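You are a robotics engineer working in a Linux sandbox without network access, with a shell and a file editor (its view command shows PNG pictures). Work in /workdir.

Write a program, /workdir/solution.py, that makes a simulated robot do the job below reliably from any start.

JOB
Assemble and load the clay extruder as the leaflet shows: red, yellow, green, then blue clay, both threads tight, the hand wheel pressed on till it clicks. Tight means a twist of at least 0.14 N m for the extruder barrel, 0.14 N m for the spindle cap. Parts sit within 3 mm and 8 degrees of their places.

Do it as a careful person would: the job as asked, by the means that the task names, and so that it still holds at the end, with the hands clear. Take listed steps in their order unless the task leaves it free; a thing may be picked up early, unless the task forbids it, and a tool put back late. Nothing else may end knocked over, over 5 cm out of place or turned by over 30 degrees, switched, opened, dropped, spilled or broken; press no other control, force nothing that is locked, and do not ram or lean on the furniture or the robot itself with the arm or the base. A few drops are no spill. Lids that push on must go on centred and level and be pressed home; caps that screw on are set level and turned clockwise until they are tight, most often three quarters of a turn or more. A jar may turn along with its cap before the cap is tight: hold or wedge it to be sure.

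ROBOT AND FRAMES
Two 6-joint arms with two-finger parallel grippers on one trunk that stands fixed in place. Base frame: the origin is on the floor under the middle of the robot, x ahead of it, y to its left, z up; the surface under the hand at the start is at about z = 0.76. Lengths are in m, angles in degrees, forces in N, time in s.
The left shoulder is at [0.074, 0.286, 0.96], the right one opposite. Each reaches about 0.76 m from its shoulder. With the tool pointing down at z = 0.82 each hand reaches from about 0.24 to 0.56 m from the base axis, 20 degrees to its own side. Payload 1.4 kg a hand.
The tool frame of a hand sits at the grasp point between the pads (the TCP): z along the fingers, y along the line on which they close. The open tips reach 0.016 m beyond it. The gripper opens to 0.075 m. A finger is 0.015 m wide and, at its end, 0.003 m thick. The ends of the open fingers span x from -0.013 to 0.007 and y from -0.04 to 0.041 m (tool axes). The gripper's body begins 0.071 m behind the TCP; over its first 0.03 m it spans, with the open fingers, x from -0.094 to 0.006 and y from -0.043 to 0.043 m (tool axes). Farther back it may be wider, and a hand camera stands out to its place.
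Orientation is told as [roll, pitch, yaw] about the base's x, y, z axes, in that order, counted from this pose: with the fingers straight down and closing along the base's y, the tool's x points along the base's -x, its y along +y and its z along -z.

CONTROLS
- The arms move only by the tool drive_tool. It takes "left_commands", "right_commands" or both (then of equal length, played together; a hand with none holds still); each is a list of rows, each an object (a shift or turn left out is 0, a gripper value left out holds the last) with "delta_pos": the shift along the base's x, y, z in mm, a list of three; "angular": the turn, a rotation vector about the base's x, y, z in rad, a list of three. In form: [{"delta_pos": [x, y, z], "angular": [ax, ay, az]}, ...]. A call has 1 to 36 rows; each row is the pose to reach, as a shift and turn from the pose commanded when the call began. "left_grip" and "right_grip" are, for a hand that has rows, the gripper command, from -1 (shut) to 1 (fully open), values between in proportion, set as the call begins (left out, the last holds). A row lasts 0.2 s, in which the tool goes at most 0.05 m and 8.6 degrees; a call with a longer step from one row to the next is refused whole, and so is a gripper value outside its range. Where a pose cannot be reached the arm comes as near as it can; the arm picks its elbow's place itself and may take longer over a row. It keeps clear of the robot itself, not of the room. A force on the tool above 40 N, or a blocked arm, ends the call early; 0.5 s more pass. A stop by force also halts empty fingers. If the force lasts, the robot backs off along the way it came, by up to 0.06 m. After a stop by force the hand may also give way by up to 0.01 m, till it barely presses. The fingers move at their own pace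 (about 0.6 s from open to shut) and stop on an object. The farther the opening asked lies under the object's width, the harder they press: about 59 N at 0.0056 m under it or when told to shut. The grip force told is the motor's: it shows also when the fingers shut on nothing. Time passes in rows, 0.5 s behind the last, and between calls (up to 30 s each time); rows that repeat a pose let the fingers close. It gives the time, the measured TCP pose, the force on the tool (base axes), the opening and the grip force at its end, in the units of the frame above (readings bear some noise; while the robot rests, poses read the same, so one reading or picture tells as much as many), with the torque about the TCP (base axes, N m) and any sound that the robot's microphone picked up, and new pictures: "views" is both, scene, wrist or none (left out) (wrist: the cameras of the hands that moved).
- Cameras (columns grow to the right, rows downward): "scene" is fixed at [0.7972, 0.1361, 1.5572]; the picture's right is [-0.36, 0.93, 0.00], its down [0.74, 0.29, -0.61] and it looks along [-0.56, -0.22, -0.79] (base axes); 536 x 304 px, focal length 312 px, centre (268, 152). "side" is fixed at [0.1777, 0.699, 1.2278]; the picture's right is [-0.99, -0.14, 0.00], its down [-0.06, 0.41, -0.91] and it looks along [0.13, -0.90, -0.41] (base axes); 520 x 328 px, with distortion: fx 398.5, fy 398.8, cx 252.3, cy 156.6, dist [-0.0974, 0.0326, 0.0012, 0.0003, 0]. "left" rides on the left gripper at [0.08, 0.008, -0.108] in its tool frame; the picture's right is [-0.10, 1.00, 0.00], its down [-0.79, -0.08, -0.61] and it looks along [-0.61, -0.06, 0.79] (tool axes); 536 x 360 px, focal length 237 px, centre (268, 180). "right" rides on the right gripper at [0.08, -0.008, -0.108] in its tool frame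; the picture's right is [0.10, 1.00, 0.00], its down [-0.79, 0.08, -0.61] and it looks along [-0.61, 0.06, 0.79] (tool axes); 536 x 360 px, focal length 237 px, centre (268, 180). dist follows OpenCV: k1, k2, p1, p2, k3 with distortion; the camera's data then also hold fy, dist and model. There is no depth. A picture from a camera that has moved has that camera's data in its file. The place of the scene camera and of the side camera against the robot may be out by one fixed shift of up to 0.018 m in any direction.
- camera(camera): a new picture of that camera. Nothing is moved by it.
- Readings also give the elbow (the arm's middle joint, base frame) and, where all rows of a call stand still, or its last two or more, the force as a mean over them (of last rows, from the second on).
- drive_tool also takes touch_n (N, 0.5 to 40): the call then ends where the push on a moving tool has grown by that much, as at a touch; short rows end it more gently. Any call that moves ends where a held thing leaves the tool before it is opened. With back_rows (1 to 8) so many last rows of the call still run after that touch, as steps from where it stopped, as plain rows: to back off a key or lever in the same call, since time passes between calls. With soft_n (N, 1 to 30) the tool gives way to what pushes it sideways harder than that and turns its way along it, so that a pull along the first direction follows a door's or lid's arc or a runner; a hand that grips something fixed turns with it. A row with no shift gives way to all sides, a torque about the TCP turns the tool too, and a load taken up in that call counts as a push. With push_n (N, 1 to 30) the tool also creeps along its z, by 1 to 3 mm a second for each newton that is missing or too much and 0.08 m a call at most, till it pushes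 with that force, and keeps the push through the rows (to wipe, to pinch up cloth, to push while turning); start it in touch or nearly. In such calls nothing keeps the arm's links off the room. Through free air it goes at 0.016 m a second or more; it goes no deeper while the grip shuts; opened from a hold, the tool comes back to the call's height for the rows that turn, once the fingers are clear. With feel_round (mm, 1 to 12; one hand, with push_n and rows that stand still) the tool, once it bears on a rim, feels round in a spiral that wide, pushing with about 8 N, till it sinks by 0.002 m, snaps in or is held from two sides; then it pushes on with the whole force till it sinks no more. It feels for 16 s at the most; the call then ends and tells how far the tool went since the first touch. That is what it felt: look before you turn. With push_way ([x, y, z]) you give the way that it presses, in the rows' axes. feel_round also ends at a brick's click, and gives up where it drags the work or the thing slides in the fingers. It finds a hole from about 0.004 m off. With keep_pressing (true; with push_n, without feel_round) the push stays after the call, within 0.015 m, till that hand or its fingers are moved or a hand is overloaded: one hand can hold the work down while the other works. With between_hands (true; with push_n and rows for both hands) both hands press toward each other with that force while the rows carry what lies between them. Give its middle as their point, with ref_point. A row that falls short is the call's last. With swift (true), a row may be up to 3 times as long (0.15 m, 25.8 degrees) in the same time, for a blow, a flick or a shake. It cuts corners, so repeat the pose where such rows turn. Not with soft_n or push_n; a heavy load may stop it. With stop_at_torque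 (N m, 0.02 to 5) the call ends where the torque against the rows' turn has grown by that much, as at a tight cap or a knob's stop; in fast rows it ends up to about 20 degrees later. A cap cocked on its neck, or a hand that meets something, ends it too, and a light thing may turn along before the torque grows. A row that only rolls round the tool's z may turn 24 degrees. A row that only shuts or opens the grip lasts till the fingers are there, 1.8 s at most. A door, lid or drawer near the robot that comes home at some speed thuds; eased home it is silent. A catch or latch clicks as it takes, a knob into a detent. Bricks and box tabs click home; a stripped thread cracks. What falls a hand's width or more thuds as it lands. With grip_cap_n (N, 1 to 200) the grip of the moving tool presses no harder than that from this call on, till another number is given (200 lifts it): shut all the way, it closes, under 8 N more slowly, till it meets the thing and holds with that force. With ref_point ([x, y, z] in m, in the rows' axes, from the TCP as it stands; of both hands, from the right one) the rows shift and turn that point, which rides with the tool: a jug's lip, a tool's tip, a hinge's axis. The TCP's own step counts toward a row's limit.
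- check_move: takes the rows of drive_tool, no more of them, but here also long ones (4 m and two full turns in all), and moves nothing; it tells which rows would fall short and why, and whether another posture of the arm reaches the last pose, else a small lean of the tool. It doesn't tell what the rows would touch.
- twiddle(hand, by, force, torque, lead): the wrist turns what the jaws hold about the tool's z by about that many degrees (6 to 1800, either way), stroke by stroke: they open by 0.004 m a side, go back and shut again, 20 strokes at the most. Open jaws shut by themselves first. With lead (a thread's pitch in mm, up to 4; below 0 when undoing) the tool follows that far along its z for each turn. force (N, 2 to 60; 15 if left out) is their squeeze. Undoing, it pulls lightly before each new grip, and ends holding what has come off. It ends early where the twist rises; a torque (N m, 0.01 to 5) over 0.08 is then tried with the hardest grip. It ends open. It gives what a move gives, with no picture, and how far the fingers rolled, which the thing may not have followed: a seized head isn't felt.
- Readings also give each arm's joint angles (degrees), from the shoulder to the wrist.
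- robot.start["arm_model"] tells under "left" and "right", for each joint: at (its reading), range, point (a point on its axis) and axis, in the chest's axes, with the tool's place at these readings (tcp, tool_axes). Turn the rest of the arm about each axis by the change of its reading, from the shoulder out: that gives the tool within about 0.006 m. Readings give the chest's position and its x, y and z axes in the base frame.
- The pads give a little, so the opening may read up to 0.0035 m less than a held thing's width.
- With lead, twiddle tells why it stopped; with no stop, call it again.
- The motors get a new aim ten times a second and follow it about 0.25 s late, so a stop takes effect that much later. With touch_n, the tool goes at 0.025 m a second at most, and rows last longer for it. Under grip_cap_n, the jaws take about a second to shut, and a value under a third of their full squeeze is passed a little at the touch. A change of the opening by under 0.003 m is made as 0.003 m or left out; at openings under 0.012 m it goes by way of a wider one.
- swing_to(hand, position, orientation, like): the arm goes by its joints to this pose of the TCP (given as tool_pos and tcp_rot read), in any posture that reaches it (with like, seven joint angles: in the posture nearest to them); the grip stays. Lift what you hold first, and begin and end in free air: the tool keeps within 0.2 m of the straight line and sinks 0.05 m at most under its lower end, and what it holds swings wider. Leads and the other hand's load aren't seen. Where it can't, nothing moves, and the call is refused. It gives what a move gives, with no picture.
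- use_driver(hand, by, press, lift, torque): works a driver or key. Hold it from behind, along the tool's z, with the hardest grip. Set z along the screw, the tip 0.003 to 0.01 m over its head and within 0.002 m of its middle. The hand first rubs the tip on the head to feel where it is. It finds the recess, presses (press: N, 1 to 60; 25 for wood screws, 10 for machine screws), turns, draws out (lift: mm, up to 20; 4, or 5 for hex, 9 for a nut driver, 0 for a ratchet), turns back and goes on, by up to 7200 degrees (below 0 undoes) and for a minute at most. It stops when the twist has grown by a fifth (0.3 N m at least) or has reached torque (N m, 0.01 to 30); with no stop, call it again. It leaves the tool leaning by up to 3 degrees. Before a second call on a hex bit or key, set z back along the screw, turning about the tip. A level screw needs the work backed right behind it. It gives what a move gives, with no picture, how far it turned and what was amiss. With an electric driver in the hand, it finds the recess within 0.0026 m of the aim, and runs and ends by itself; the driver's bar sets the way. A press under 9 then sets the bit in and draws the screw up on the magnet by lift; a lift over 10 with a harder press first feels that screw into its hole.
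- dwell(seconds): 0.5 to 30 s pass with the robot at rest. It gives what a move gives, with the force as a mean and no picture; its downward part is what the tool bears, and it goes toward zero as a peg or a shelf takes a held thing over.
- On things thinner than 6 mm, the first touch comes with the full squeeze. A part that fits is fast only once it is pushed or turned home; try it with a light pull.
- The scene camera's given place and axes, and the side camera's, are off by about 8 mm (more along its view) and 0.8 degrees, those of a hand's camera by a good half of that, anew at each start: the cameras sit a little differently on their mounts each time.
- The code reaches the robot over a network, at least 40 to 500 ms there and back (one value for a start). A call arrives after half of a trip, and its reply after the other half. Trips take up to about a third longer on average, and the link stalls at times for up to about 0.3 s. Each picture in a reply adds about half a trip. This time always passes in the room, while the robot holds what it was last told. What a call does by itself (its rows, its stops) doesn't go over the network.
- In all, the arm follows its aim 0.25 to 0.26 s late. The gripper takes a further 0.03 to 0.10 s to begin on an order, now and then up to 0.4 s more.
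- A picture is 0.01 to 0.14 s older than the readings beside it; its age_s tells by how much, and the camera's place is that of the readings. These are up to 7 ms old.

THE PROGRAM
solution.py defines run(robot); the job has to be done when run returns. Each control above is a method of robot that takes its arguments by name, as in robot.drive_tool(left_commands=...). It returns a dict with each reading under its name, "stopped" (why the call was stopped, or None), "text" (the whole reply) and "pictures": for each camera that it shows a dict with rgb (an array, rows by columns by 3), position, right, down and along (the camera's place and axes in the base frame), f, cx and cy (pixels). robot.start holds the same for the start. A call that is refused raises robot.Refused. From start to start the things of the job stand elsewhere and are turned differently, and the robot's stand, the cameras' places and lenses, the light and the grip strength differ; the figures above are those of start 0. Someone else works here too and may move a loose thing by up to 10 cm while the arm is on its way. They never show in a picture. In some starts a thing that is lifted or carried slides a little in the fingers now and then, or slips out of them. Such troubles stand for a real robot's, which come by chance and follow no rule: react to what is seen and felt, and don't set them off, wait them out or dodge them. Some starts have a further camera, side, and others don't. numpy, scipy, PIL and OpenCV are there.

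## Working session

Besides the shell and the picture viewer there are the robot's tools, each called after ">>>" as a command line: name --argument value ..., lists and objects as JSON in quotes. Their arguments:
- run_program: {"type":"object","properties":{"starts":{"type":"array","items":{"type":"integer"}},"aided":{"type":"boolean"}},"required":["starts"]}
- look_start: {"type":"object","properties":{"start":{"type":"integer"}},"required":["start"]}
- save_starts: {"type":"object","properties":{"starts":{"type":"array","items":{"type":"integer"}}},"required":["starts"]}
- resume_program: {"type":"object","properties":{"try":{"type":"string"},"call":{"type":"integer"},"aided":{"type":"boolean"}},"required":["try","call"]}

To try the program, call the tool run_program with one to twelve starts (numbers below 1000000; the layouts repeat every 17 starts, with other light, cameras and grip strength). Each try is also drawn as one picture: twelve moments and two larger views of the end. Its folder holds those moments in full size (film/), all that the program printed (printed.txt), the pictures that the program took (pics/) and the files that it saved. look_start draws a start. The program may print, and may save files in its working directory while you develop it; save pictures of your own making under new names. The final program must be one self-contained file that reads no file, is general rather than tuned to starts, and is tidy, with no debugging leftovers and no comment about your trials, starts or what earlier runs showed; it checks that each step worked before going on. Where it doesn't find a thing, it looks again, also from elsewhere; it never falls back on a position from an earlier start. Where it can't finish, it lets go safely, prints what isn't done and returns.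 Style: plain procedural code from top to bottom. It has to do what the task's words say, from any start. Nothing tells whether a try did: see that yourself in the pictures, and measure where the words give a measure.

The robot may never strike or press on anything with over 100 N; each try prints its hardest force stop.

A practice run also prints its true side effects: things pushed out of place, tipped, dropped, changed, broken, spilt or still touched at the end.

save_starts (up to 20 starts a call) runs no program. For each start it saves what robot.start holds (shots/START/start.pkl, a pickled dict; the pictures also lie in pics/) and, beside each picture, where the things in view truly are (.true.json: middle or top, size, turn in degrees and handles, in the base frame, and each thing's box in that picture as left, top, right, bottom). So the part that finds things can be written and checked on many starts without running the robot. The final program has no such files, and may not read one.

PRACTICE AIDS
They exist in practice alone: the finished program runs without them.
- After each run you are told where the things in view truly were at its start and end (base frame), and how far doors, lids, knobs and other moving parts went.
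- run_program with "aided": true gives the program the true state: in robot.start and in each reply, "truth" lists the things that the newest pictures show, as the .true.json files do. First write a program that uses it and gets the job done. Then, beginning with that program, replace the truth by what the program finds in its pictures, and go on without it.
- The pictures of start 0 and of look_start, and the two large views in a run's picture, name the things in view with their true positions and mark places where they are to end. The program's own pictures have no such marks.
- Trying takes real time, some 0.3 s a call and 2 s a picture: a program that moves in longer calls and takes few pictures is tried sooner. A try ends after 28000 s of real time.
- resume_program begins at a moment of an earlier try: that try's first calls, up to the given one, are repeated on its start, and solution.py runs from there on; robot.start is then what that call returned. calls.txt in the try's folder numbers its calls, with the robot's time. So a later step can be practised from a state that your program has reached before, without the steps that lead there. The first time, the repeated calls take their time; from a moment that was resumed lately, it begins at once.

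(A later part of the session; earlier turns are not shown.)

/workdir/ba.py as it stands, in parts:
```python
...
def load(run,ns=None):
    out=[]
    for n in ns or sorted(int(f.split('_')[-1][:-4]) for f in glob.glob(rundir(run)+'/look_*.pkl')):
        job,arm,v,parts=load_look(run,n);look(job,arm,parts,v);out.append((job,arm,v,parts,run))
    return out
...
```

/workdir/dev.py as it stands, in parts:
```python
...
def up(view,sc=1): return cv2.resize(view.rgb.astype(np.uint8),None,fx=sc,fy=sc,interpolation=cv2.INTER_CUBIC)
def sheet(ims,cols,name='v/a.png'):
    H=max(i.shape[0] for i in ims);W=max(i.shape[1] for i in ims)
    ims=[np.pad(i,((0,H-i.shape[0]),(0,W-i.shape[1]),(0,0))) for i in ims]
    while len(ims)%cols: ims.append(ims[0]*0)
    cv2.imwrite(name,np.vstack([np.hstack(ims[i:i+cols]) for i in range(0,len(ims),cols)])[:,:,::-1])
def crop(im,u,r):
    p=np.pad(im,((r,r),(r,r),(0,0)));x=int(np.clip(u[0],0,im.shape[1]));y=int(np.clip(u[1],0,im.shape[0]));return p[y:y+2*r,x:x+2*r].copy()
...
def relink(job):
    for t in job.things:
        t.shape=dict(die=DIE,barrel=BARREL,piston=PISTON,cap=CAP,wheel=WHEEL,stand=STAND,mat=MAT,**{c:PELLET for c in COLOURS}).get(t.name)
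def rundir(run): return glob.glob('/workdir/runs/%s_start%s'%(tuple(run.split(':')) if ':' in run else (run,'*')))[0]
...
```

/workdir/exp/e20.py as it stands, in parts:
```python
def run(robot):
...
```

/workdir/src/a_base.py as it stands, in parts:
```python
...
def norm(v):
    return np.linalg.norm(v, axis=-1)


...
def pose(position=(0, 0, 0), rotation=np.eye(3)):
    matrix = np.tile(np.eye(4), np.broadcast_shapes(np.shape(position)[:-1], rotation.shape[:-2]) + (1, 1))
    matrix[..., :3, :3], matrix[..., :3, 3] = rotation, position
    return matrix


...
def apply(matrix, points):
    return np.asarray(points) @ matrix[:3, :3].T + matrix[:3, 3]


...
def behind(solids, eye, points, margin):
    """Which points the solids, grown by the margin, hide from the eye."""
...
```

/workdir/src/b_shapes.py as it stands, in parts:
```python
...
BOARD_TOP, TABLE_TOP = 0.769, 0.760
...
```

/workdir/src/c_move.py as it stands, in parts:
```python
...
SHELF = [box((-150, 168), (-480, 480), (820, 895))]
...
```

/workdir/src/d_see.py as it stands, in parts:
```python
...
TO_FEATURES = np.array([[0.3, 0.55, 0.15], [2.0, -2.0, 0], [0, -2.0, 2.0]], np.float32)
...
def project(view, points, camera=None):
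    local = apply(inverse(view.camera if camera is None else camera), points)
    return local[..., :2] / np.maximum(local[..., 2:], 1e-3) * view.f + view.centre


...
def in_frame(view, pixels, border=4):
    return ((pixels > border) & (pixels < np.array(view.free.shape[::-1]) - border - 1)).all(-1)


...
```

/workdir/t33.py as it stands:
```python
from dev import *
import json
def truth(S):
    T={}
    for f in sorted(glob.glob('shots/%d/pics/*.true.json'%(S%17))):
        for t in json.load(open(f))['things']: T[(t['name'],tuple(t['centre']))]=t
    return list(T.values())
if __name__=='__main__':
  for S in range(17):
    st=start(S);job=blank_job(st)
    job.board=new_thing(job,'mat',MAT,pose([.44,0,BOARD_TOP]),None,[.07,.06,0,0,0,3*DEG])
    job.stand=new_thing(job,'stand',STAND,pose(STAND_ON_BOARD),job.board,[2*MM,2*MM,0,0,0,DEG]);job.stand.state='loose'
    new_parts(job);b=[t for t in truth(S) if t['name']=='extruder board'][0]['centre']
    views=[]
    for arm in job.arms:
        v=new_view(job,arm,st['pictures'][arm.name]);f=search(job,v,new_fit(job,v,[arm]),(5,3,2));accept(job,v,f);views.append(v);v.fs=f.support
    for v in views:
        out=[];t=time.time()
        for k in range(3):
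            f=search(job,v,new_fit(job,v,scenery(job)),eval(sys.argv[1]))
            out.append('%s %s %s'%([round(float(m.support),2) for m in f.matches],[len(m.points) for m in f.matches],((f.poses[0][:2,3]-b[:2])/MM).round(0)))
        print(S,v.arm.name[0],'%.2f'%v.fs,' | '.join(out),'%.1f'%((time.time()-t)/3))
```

>>> run_program --starts '[13,14,15,16,21,17,20,25,28]' --aided true

```text
start 13: the program ran to its end; ended at 39 s after 24 calls; force stops 0; side effects: none; picture: runs/032_start13/film.png
truly, at the start (base frame, m): brass die middle [0.274, 0.091, 0.774], turned -26.0 degrees; clay pellet middle [0.316, -0.148, 0.778], turned 178.0 degrees; clay pellet middle [0.478, -0.271, 0.778], turned -5.0 degrees; clay pellet middle [0.366, -0.12, 0.778], turned 12.0 degrees; clay pellet middle [0.258, 0.033, 0.778], turned -174.0 degrees; piston middle [0.411, 0.258, 0.776], turned -39.0 degrees; extruder barrel middle [0.338, 0.276, 0.786], turned 166.0 degrees; spindle cap middle [0.25, -0.212, 0.783], turned 68.0 degrees; hand wheel middle [0.317, -0.274, 0.782], turned -128.0 degrees; extruder stand middle [0.42, 0.01, 0.799], turned -90.0 degrees; extruder board middle [0.37, 0.01, 0.764], turned -90.0 degrees; extruder leaflet middle [0.654, -0.038, 0.893], turned -93.0 degrees
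truly, at the end (base frame, m): brass die middle [0.274, 0.091, 0.774], turned -26.0 degrees; clay pellet middle [0.316, -0.148, 0.778], turned 178.0 degrees; clay pellet middle [0.478, -0.271, 0.778], turned -5.0 degrees; clay pellet middle [0.366, -0.12, 0.778], turned 12.0 degrees; clay pellet middle [0.258, 0.033, 0.778], turned -174.0 degrees; piston middle [0.411, 0.258, 0.776], turned -39.0 degrees; extruder barrel middle [0.338, 0.276, 0.786], turned 166.0 degrees; spindle cap middle [0.25, -0.212, 0.783], turned 68.0 degrees; hand wheel middle [0.317, -0.274, 0.782], turned -128.0 degrees; burnt clay offcut middle [0.69, -0.326, 0.764], turned -38.0 degrees; extruder stand middle [0.42, 0.01, 0.799], turned -90.0 degrees; burnt clay offcut middle [0.71, -0.29, 0.766], turned -90.0 degrees; extruder board middle [0.37, 0.01, 0.764], turned -90.0 degrees; extruder leaflet middle [0.654, -0.038, 0.893], turned -93.0 degrees; burnt clay offcut middle [0.71, -0.36, 0.766], turned 10.0 degrees

start 14: the program ran to its end; ended at 40 s after 24 calls; force stops 0; side effects: none; picture: runs/032_start14/film.png
truly, at the start (base frame, m): brass die middle [0.426, -0.075, 0.774], turned -118.0 degrees; clay pellet middle [0.531, -0.147, 0.778], turned 48.0 degrees; clay pellet middle [0.344, -0.17, 0.778], turned 104.0 degrees; clay pellet middle [0.394, -0.183, 0.778], turned 97.0 degrees; clay pellet middle [0.435, -0.304, 0.778], turned -86.0 degrees; piston middle [0.455, 0.276, 0.77], turned 0.0 degrees; extruder barrel middle [0.36, 0.145, 0.788], turned 71.0 degrees; spindle cap middle [0.417, 0.044, 0.783], turned 80.0 degrees; hand wheel middle [0.516, -0.3, 0.782], turned -56.0 degrees; extruder board middle [0.47, -0.04, 0.764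], turned -90.0 degrees; extruder stand middle [0.52, -0.04, 0.799], turned -90.0 degrees
truly, at the end (base frame, m): brass die middle [0.426, -0.075, 0.774], turned -118.0 degrees; clay pellet middle [0.531, -0.147, 0.778], turned 48.0 degrees; clay pellet middle [0.344, -0.17, 0.778], turned 104.0 degrees; clay pellet middle [0.394, -0.183, 0.778], turned 97.0 degrees; clay pellet middle [0.435, -0.304, 0.778], turned -86.0 degrees; piston middle [0.455, 0.276, 0.77], turned 0.0 degrees; extruder barrel middle [0.36, 0.145, 0.788], turned 71.0 degrees; spindle cap middle [0.417, 0.044, 0.783], turned 80.0 degrees; hand wheel middle [0.516, -0.3, 0.782], turned -56.0 degrees; extruder board middle [0.47, -0.04, 0.764], turned -90.0 degrees; extruder stand middle [0.52, -0.04, 0.799], turned -90.0 degrees

start 15: the program ran to its end; ended at 50 s after 24 calls; force stops 0; side effects: none; picture: runs/032_start15/film.png
truly, at the start (base frame, m): brass die middle [0.545, -0.038, 0.774], turned -143.0 degrees; clay pellet middle [0.33, -0.133, 0.778], turned -66.0 degrees; clay pellet middle [0.413, -0.192, 0.778], turned -101.0 degrees; clay pellet middle [0.308, 0.106, 0.769], turned -25.0 degrees; clay pellet middle [0.41, 0.022, 0.778], turned -60.0 degrees; piston middle [0.31, 0.063, 0.77], turned -94.0 degrees; extruder barrel middle [0.348, 0.261, 0.786], turned -97.0 degrees; spindle cap middle [0.496, 0.169, 0.783], turned -100.0 degrees; hand wheel middle [0.459, -0.14, 0.782], turned 0.0 degrees; extruder board middle [0.47, 0.06, 0.764], turned -90.0 degrees; extruder stand middle [0.52, 0.06, 0.799], turned -90.0 degrees
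truly, at the end (base frame, m): brass die middle [0.545, -0.038, 0.774], turned -143.0 degrees; clay pellet middle [0.33, -0.133, 0.778], turned -66.0 degrees; clay pellet middle [0.413, -0.192, 0.778], turned -101.0 degrees; clay pellet middle [0.308, 0.106, 0.769], turned -25.0 degrees; clay pellet middle [0.41, 0.022, 0.778], turned -60.0 degrees; piston middle [0.31, 0.063, 0.77], turned -94.0 degrees; extruder barrel middle [0.348, 0.261, 0.786], turned -97.0 degrees; spindle cap middle [0.496, 0.169, 0.783], turned -100.0 degrees; hand wheel middle [0.459, -0.14, 0.782], turned 0.0 degrees; extruder board middle [0.47, 0.06, 0.764], turned -90.0 degrees; extruder stand middle [0.52, 0.06, 0.799], turned -90.0 degrees

start 16: the program ran to its end; ended at 42 s after 24 calls; force stops 0; side effects: none; picture: runs/032_start16/film.png
truly, at the start (base frame, m): brass die middle [0.308, 0.225, 0.774], turned 114.0 degrees; clay pellet middle [0.284, -0.151, 0.778], turned -47.0 degrees; clay pellet middle [0.371, 0.063, 0.778], turned 45.0 degrees; clay pellet middle [0.239, -0.098, 0.778], turned 5.0 degrees; clay pellet middle [0.346, -0.286, 0.778], turned 71.0 degrees; piston middle [0.236, 0.171, 0.776], turned 115.0 degrees; extruder barrel middle [0.293, -0.03, 0.788], turned 76.0 degrees; spindle cap middle [0.428, -0.17, 0.783], turned 69.0 degrees; hand wheel middle [0.277, -0.315, 0.782], turned -177.0 degrees; extruder board middle [0.37, -0.04, 0.764], turned -90.0 degrees; extruder stand middle [0.42, -0.04, 0.799], turned -90.0 degrees; extruder leaflet middle [0.636, -0.036, 0.893], turned -91.0 degrees
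truly, at the end (base frame, m): brass die middle [0.308, 0.225, 0.774], turned 114.0 degrees; clay pellet middle [0.284, -0.151, 0.778], turned -47.0 degrees; clay pellet middle [0.371, 0.063, 0.778], turned 45.0 degrees; clay pellet middle [0.239, -0.098, 0.778], turned 5.0 degrees; clay pellet middle [0.346, -0.286, 0.778], turned 71.0 degrees; piston middle [0.236, 0.171, 0.776], turned 115.0 degrees; extruder barrel middle [0.293, -0.03, 0.788], turned 76.0 degrees; spindle cap middle [0.428, -0.17, 0.783], turned 69.0 degrees; hand wheel middle [0.277, -0.315, 0.782], turned -177.0 degrees; extruder board middle [0.37, -0.04, 0.764], turned -90.0 degrees; extruder stand middle [0.42, -0.04, 0.799], turned -90.0 degrees

start 21: the program ran to its end; ended at 47 s after 24 calls; force stops 0; side effects: none; picture: runs/032_start21/film.png
truly, at the start (base frame, m): brass die middle [0.466, 0.02, 0.774], turned -117.0 degrees; clay pellet middle [0.358, 0.066, 0.77], turned 89.0 degrees; clay pellet middle [0.461, -0.252, 0.778], turned -126.0 degrees; clay pellet middle [0.46, -0.027, 0.778], turned -35.0 degrees; clay pellet middle [0.477, -0.137, 0.778], turned -132.0 degrees; piston middle [0.617, 0.217, 0.776], turned -74.0 degrees; extruder barrel middle [0.471, 0.119, 0.788], turned -65.0 degrees; spindle cap middle [0.383, -0.072, 0.779], turned 161.0 degrees; hand wheel middle [0.388, -0.256, 0.782], turned 115.0 degrees; extruder board middle [0.52, -0.04, 0.764], turned -90.0 degrees; extruder stand middle [0.57, -0.04, 0.799], turned -90.0 degrees
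truly, at the end (base frame, m): brass die middle [0.466, 0.02, 0.774], turned -117.0 degrees; clay pellet middle [0.358, 0.066, 0.77], turned 89.0 degrees; clay pellet middle [0.461, -0.252, 0.778], turned -126.0 degrees; clay pellet middle [0.46, -0.027, 0.778], turned -35.0 degrees; clay pellet middle [0.477, -0.137, 0.778], turned -132.0 degrees; piston middle [0.617, 0.217, 0.776], turned -74.0 degrees; extruder barrel middle [0.471, 0.119, 0.788], turned -65.0 degrees; spindle cap middle [0.383, -0.072, 0.779], turned 161.0 degrees; hand wheel middle [0.388, -0.256, 0.782], turned 115.0 degrees; extruder stand middle [0.57, -0.04, 0.799], turned -90.0 degrees; extruder board middle [0.52, -0.04, 0.764], turned -90.0 degrees; extruder leaflet middle [0.799, -0.039, 0.893], turned -88.0 degrees; burnt clay offcut middle [0.86, -0.34, 0.766], turned -90.0 degrees; burnt clay offcut middle [0.84, -0.376, 0.764], turned -38.0 degrees

start 17: the program ran to its end; ended at 48 s after 24 calls; force stops 0; side effects: none; picture: runs/032_start17/film.png
truly, at the start (base frame, m): brass die middle [0.212, 0.064, 0.769], turned 131.0 degrees; clay pellet middle [0.286, -0.225, 0.778], turned -68.0 degrees; clay pellet middle [0.278, -0.109, 0.778], turned 66.0 degrees; clay pellet middle [0.316, -0.078, 0.778], turned -89.0 degrees; clay pellet middle [0.209, -0.254, 0.771], turned -98.0 degrees; piston middle [0.252, 0.008, 0.776], turned -12.0 degrees; extruder barrel middle [0.394, 0.224, 0.788], turned -78.0 degrees; spindle cap middle [0.42, -0.379, 0.774], turned 170.0 degrees; hand wheel middle [0.466, -0.332, 0.782], turned -34.0 degrees; extruder board middle [0.37, -0.04, 0.764], turned -90.0 degrees; extruder stand middle [0.42, -0.04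, 0.799], turned -90.0 degrees; extruder leaflet middle [0.671, -0.004, 0.893], turned -90.0 degrees
truly, at the end (base frame, m): brass die middle [0.212, 0.064, 0.769], turned 131.0 degrees; clay pellet middle [0.286, -0.225, 0.778], turned -68.0 degrees; clay pellet middle [0.278, -0.109, 0.778], turned 66.0 degrees; clay pellet middle [0.316, -0.078, 0.778], turned -89.0 degrees; clay pellet middle [0.209, -0.254, 0.771], turned -98.0 degrees; piston middle [0.252, 0.008, 0.776], turned -12.0 degrees; extruder barrel middle [0.394, 0.224, 0.788], turned -78.0 degrees; spindle cap middle [0.42, -0.379, 0.774], turned 170.0 degrees; hand wheel middle [0.466, -0.332, 0.782], turned -34.0 degrees; extruder board middle [0.37, -0.04, 0.764], turned -90.0 degrees; extruder stand middle [0.42, -0.04, 0.799], turned -90.0 degrees

start 20: the program ran to its end; ended at 54 s after 24 calls; force stops 0; side effects: none; picture: runs/032_start20/film.png
truly, at the start (base frame, m): brass die middle [0.489, 0.265, 0.77], turned 169.0 degrees; clay pellet middle [0.469, -0.354, 0.769], turned 68.0 degrees; clay pellet middle [0.37, -0.284, 0.778], turned -171.0 degrees; clay pellet middle [0.548, -0.149, 0.778], turned -137.0 degrees; clay pellet middle [0.54, -0.236, 0.778], turned 28.0 degrees; piston middle [0.383, 0.042, 0.776], turned 131.0 degrees; extruder barrel middle [0.443, 0.17, 0.788], turned -135.0 degrees; spindle cap middle [0.552, -0.31, 0.783], turned -149.0 degrees; hand wheel middle [0.411, -0.055, 0.782], turned -91.0 degrees; extruder board middle [0.47, -0.04, 0.764], turned -90.0 degrees; extruder stand middle [0.52, -0.04, 0.799], turned -90.0 degrees
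truly, at the end (base frame, m): brass die middle [0.489, 0.265, 0.77], turned 169.0 degrees; clay pellet middle [0.469, -0.354, 0.769], turned 68.0 degrees; clay pellet middle [0.37, -0.284, 0.778], turned -171.0 degrees; clay pellet middle [0.548, -0.149, 0.778], turned -137.0 degrees; clay pellet middle [0.54, -0.236, 0.778], turned 28.0 degrees; piston middle [0.383, 0.042, 0.776], turned 131.0 degrees; extruder barrel middle [0.443, 0.17, 0.788], turned -135.0 degrees; spindle cap middle [0.552, -0.31, 0.783], turned -149.0 degrees; hand wheel middle [0.411, -0.055, 0.782], turned -91.0 degrees; extruder board middle [0.47, -0.04, 0.764], turned -90.0 degrees; extruder stand middle [0.52, -0.04, 0.799], turned -90.0 degrees

start 25: the program ran to its end; ended at 46 s after 24 calls; force stops 0; side effects: none; picture: runs/032_start25/film.png
truly, at the start (base frame, m): brass die middle [0.258, -0.123, 0.774], turned 2.0 degrees; clay pellet middle [0.323, 0.099, 0.778], turned 69.0 degrees; clay pellet middle [0.255, 0.191, 0.778], turned 79.0 degrees; clay pellet middle [0.444, -0.114, 0.778], turned 31.0 degrees; clay pellet middle [0.419, 0.101, 0.778], turned 7.0 degrees; piston middle [0.207, 0.173, 0.767], turned -97.0 degrees; extruder barrel middle [0.475, 0.256, 0.788], turned 94.0 degrees; spindle cap middle [0.522, -0.37, 0.774], turned 129.0 degrees; hand wheel middle [0.311, -0.309, 0.777], turned 178.0 degrees; extruder board middle [0.37, 0.01, 0.764], turned -90.0 degrees; extruder stand middle [0.42, 0.01, 0.799], turned -90.0 degrees; extruder leaflet middle [0.667, -0.01, 0.893], turned -88.0 degrees
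truly, at the end (base frame, m): brass die middle [0.258, -0.123, 0.774], turned 2.0 degrees; clay pellet middle [0.323, 0.099, 0.778], turned 69.0 degrees; clay pellet middle [0.255, 0.191, 0.778], turned 79.0 degrees; clay pellet middle [0.444, -0.114, 0.778], turned 31.0 degrees; clay pellet middle [0.419, 0.101, 0.778], turned 7.0 degrees; piston middle [0.207, 0.173, 0.767], turned -97.0 degrees; extruder barrel middle [0.475, 0.256, 0.788], turned 94.0 degrees; spindle cap middle [0.522, -0.37, 0.774], turned 129.0 degrees; hand wheel middle [0.311, -0.309, 0.777], turned 178.0 degrees; extruder stand middle [0.42, 0.01, 0.799], turned -90.0 degrees; extruder board middle [0.37, 0.01, 0.764], turned -90.0 degrees; extruder leaflet middle [0.667, -0.01, 0.893], turned -88.0 degrees

start 28: the program ran to its end; ended at 51 s after 24 calls; force stops 0; side effects: none; picture: runs/032_start28/film.png
truly, at the start (base frame, m): brass die middle [0.356, -0.079, 0.774], turned 180.0 degrees; clay pellet middle [0.366, -0.182, 0.778], turned -94.0 degrees; clay pellet middle [0.249, -0.243, 0.77], turned 90.0 degrees; clay pellet middle [0.395, -0.138, 0.778], turned 39.0 degrees; clay pellet middle [0.321, 0.048, 0.778], turned -149.0 degrees; piston middle [0.261, 0.091, 0.77], turned 90.0 degrees; extruder barrel middle [0.304, 0.221, 0.787], turned 82.0 degrees; spindle cap middle [0.444, -0.327, 0.777], turned 101.0 degrees; hand wheel middle [0.517, -0.298, 0.782], turned 71.0 degrees; extruder board middle [0.42, -0.04, 0.764], turned -90.0 degrees; extruder stand middle [0.47, -0.04, 0.799], turned -90.0 degrees
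truly, at the end (base frame, m): brass die middle [0.356, -0.079, 0.774], turned 180.0 degrees; clay pellet middle [0.366, -0.182, 0.778], turned -94.0 degrees; clay pellet middle [0.249, -0.243, 0.77], turned 90.0 degrees; clay pellet middle [0.395, -0.138, 0.778], turned 39.0 degrees; clay pellet middle [0.321, 0.048, 0.778], turned -149.0 degrees; piston middle [0.261, 0.091, 0.77], turned 90.0 degrees; extruder barrel middle [0.304, 0.221, 0.787], turned 82.0 degrees; spindle cap middle [0.444, -0.327, 0.777], turned 101.0 degrees; hand wheel middle [0.517, -0.298, 0.782], turned 71.0 degrees; extruder stand middle [0.47, -0.04, 0.799], turned -90.0 degrees; extruder leaflet middle [0.708, -0.094, 0.893], turned -87.0 degrees; burnt clay offcut middle [0.74, -0.376, 0.764], turned -38.0 degrees; extruder board middle [0.42, -0.04, 0.764], turned -90.0 degrees; burnt clay offcut middle [0.76, -0.34, 0.766], turned -90.0 degrees; burnt clay offcut middle [0.76, -0.41, 0.766], turned 10.0 degrees; acrylic hand roller middle [0.858, -0.28, 0.772], turned -86.0 degrees
```

```bash
cd /workdir; cat > sv.py <<'E'
from dev import *
from t33 import truth
SETS=['031:%d'%s for s in (0,1,2,3,5,6,7,8,9,10,11,12)]+['030:4']+['032:%d'%s for s in (13,14,15,16,21,17,20,25,28)]
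def load_survey(run):
    job=Bag(**pickle.load(open(glob.glob(rundir(run)+'/ck_*.pkl')[0],'rb')));relink(job)
    for v in job.views:
        v.rgb=v.rgb.astype(np.float32);v.image=cv2.GaussianBlur(v.rgb,(0,0),.6)@TO_FEATURES.T;v.camera=job.board.pose@v.on_board
    T=truth(int(run.split(':')[1]));b=np.array([t for t in T if t['name']=='extruder board'][0]['centre']);b[2]=BOARD_TOP
    names={'brass die':'die','piston':'piston','extruder barrel':'barrel','spindle cap':'cap','hand wheel':'wheel'}
    job.true={}
    P=[t for t in T if t['name']=='clay pellet']
    for t in T:
        if t['name'] in names: job.true[names[t['name']]]=(apply(job.board.pose,np.array(t['centre'])-b),t['tilt'])
    C=[]
    for t in P:
        c=apply(job.board.pose,np.array(t['centre'])-b);cols=[]
        for v in job.views:
            u=project(v,c)
            if in_frame(v,u) and v.free[int(u[1]),int(u[0])]: cols.append(v.rgb[int(u[1]+.5),int(u[0]+.5)])
        r,g,bl=np.median(cols,0);name='blue' if bl>max(r,g) else 'red' if r>1.5*g else 'green' if g>1.4*r else 'yellow'
        job.true[name]=(c,t['tilt'])
    assert len(job.true)==9,(run,job.true.keys())
    return job
if __name__=='__main__':
    job=load_survey(sys.argv[1]);sheet([up(v)[::-1,::-1] for v in job.views],4)
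E
python sv.py 031:0; grep -h look runs/032*/debug.txt | awk '{print $5,$7}' | tr -d ',}' | sort -n | head -8
```

```text
0.5 0.91
0.66 0.84
0.78 0.81
0.8 0.75
0.82 0.88
0.83 0.84
0.84 0.9
0.84 0.92
```

View /workdir/v/a.png

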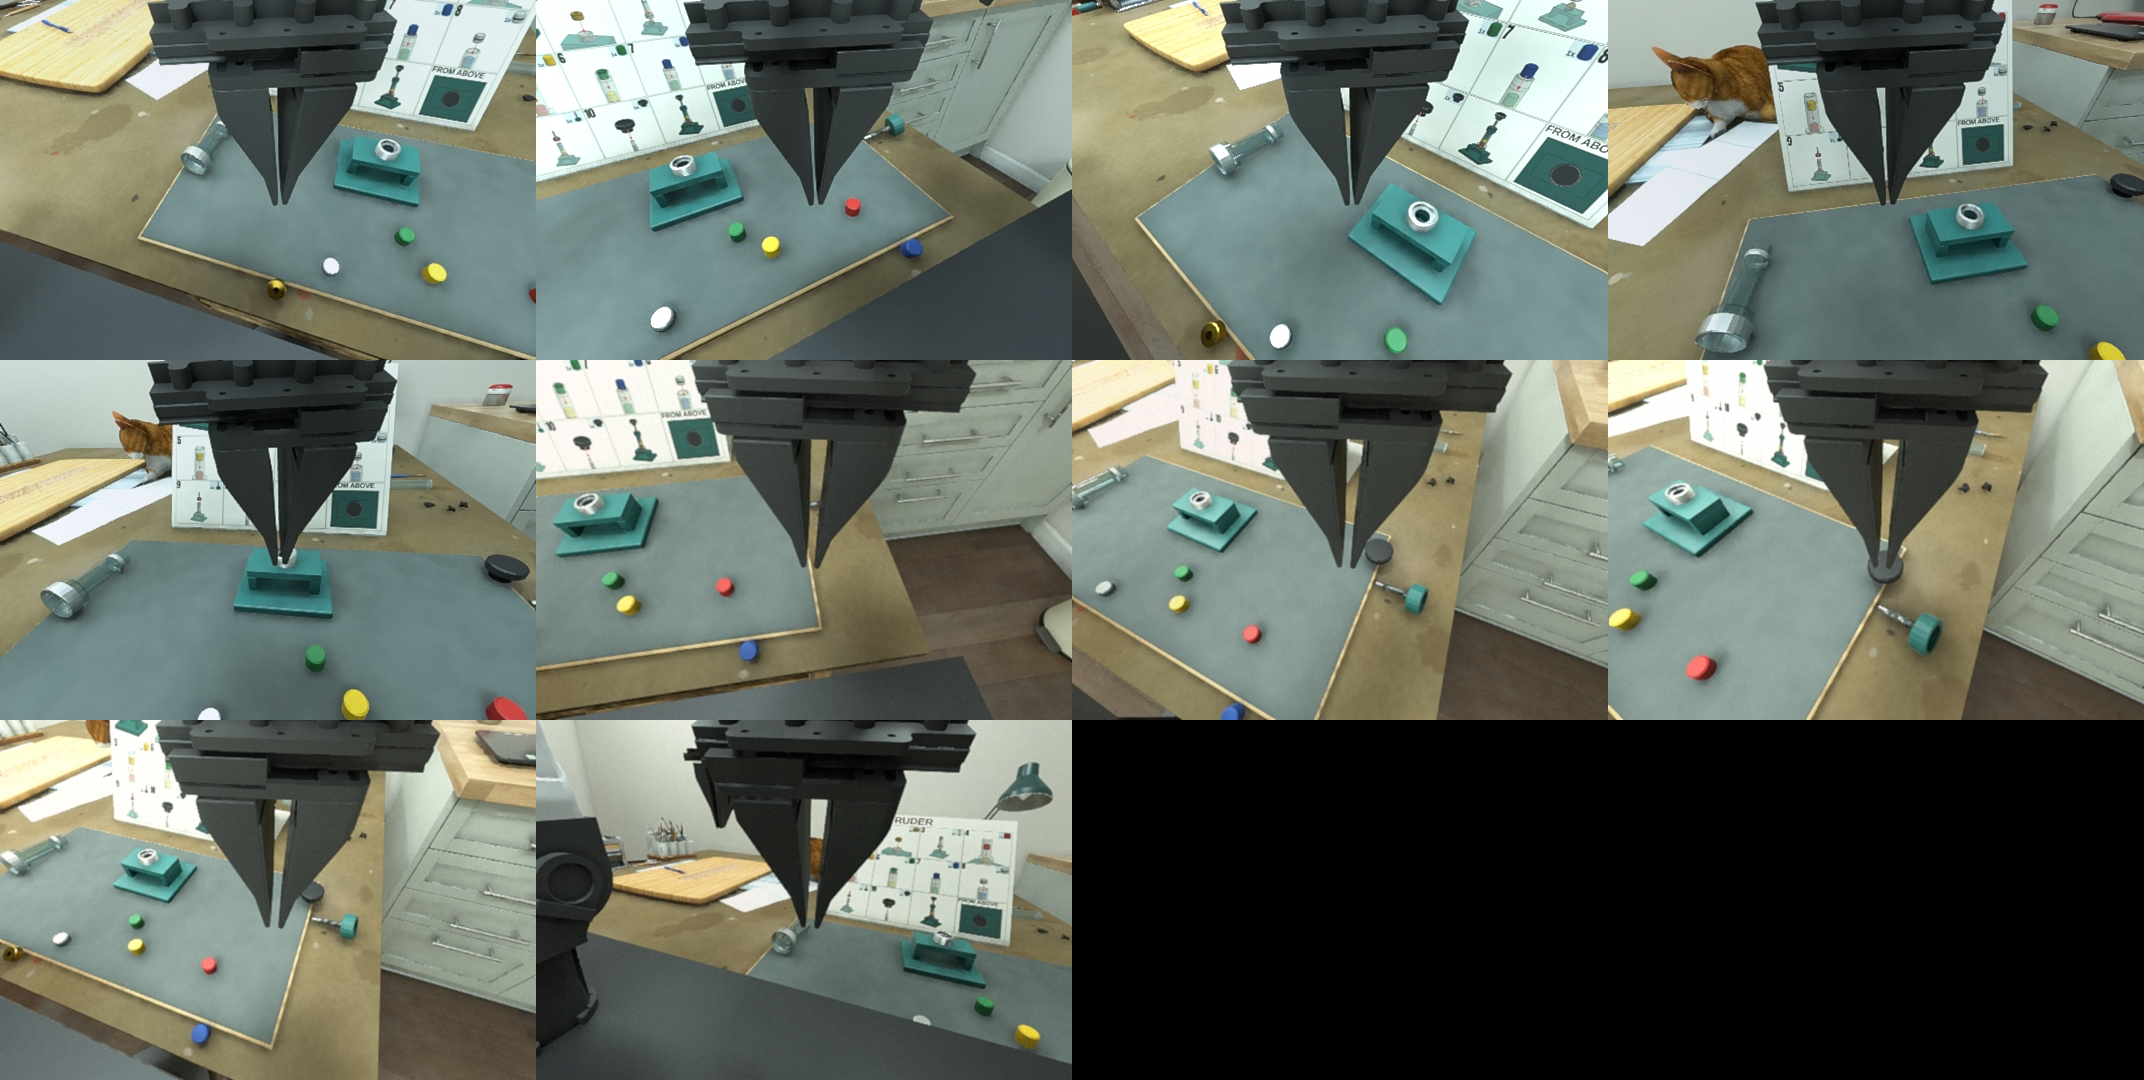

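```bash
cd /workdir; cat > t35.py <<'E'
from sv import *
rows=[]
for run in SETS:
    job=load_survey(run);row=[]
    for name in ('die','yellow','piston','green','blue','red','wheel'):
        c=job.true[name][0];ims=[]
        for v in job.views:
            u=project(v,c)
            if in_frame(v,u) and v.free[int(u[1]),int(u[0])] and not behind(SHELF,v.camera[:3,3],c[None],0)[0]: ims.append((norm(c-v.camera[:3,3]),cv2.resize(crop(up(v),u,16 if name!='wheel' else 24),(56,56),interpolation=cv2.INTER_CUBIC)[::-1,::-1]))
        k=dict(die=7,yellow=4,piston=7,green=4,blue=3,red=3,wheel=4)[name]
        ims=[i for d,i in sorted(ims,key=lambda x:x[0])][:k];row+=ims+[np.zeros((56,56,3),np.uint8)]*(k-len(ims))
    rows+=row
sheet(rows,32)
E
python t35.py
```

```text
(no output)
```

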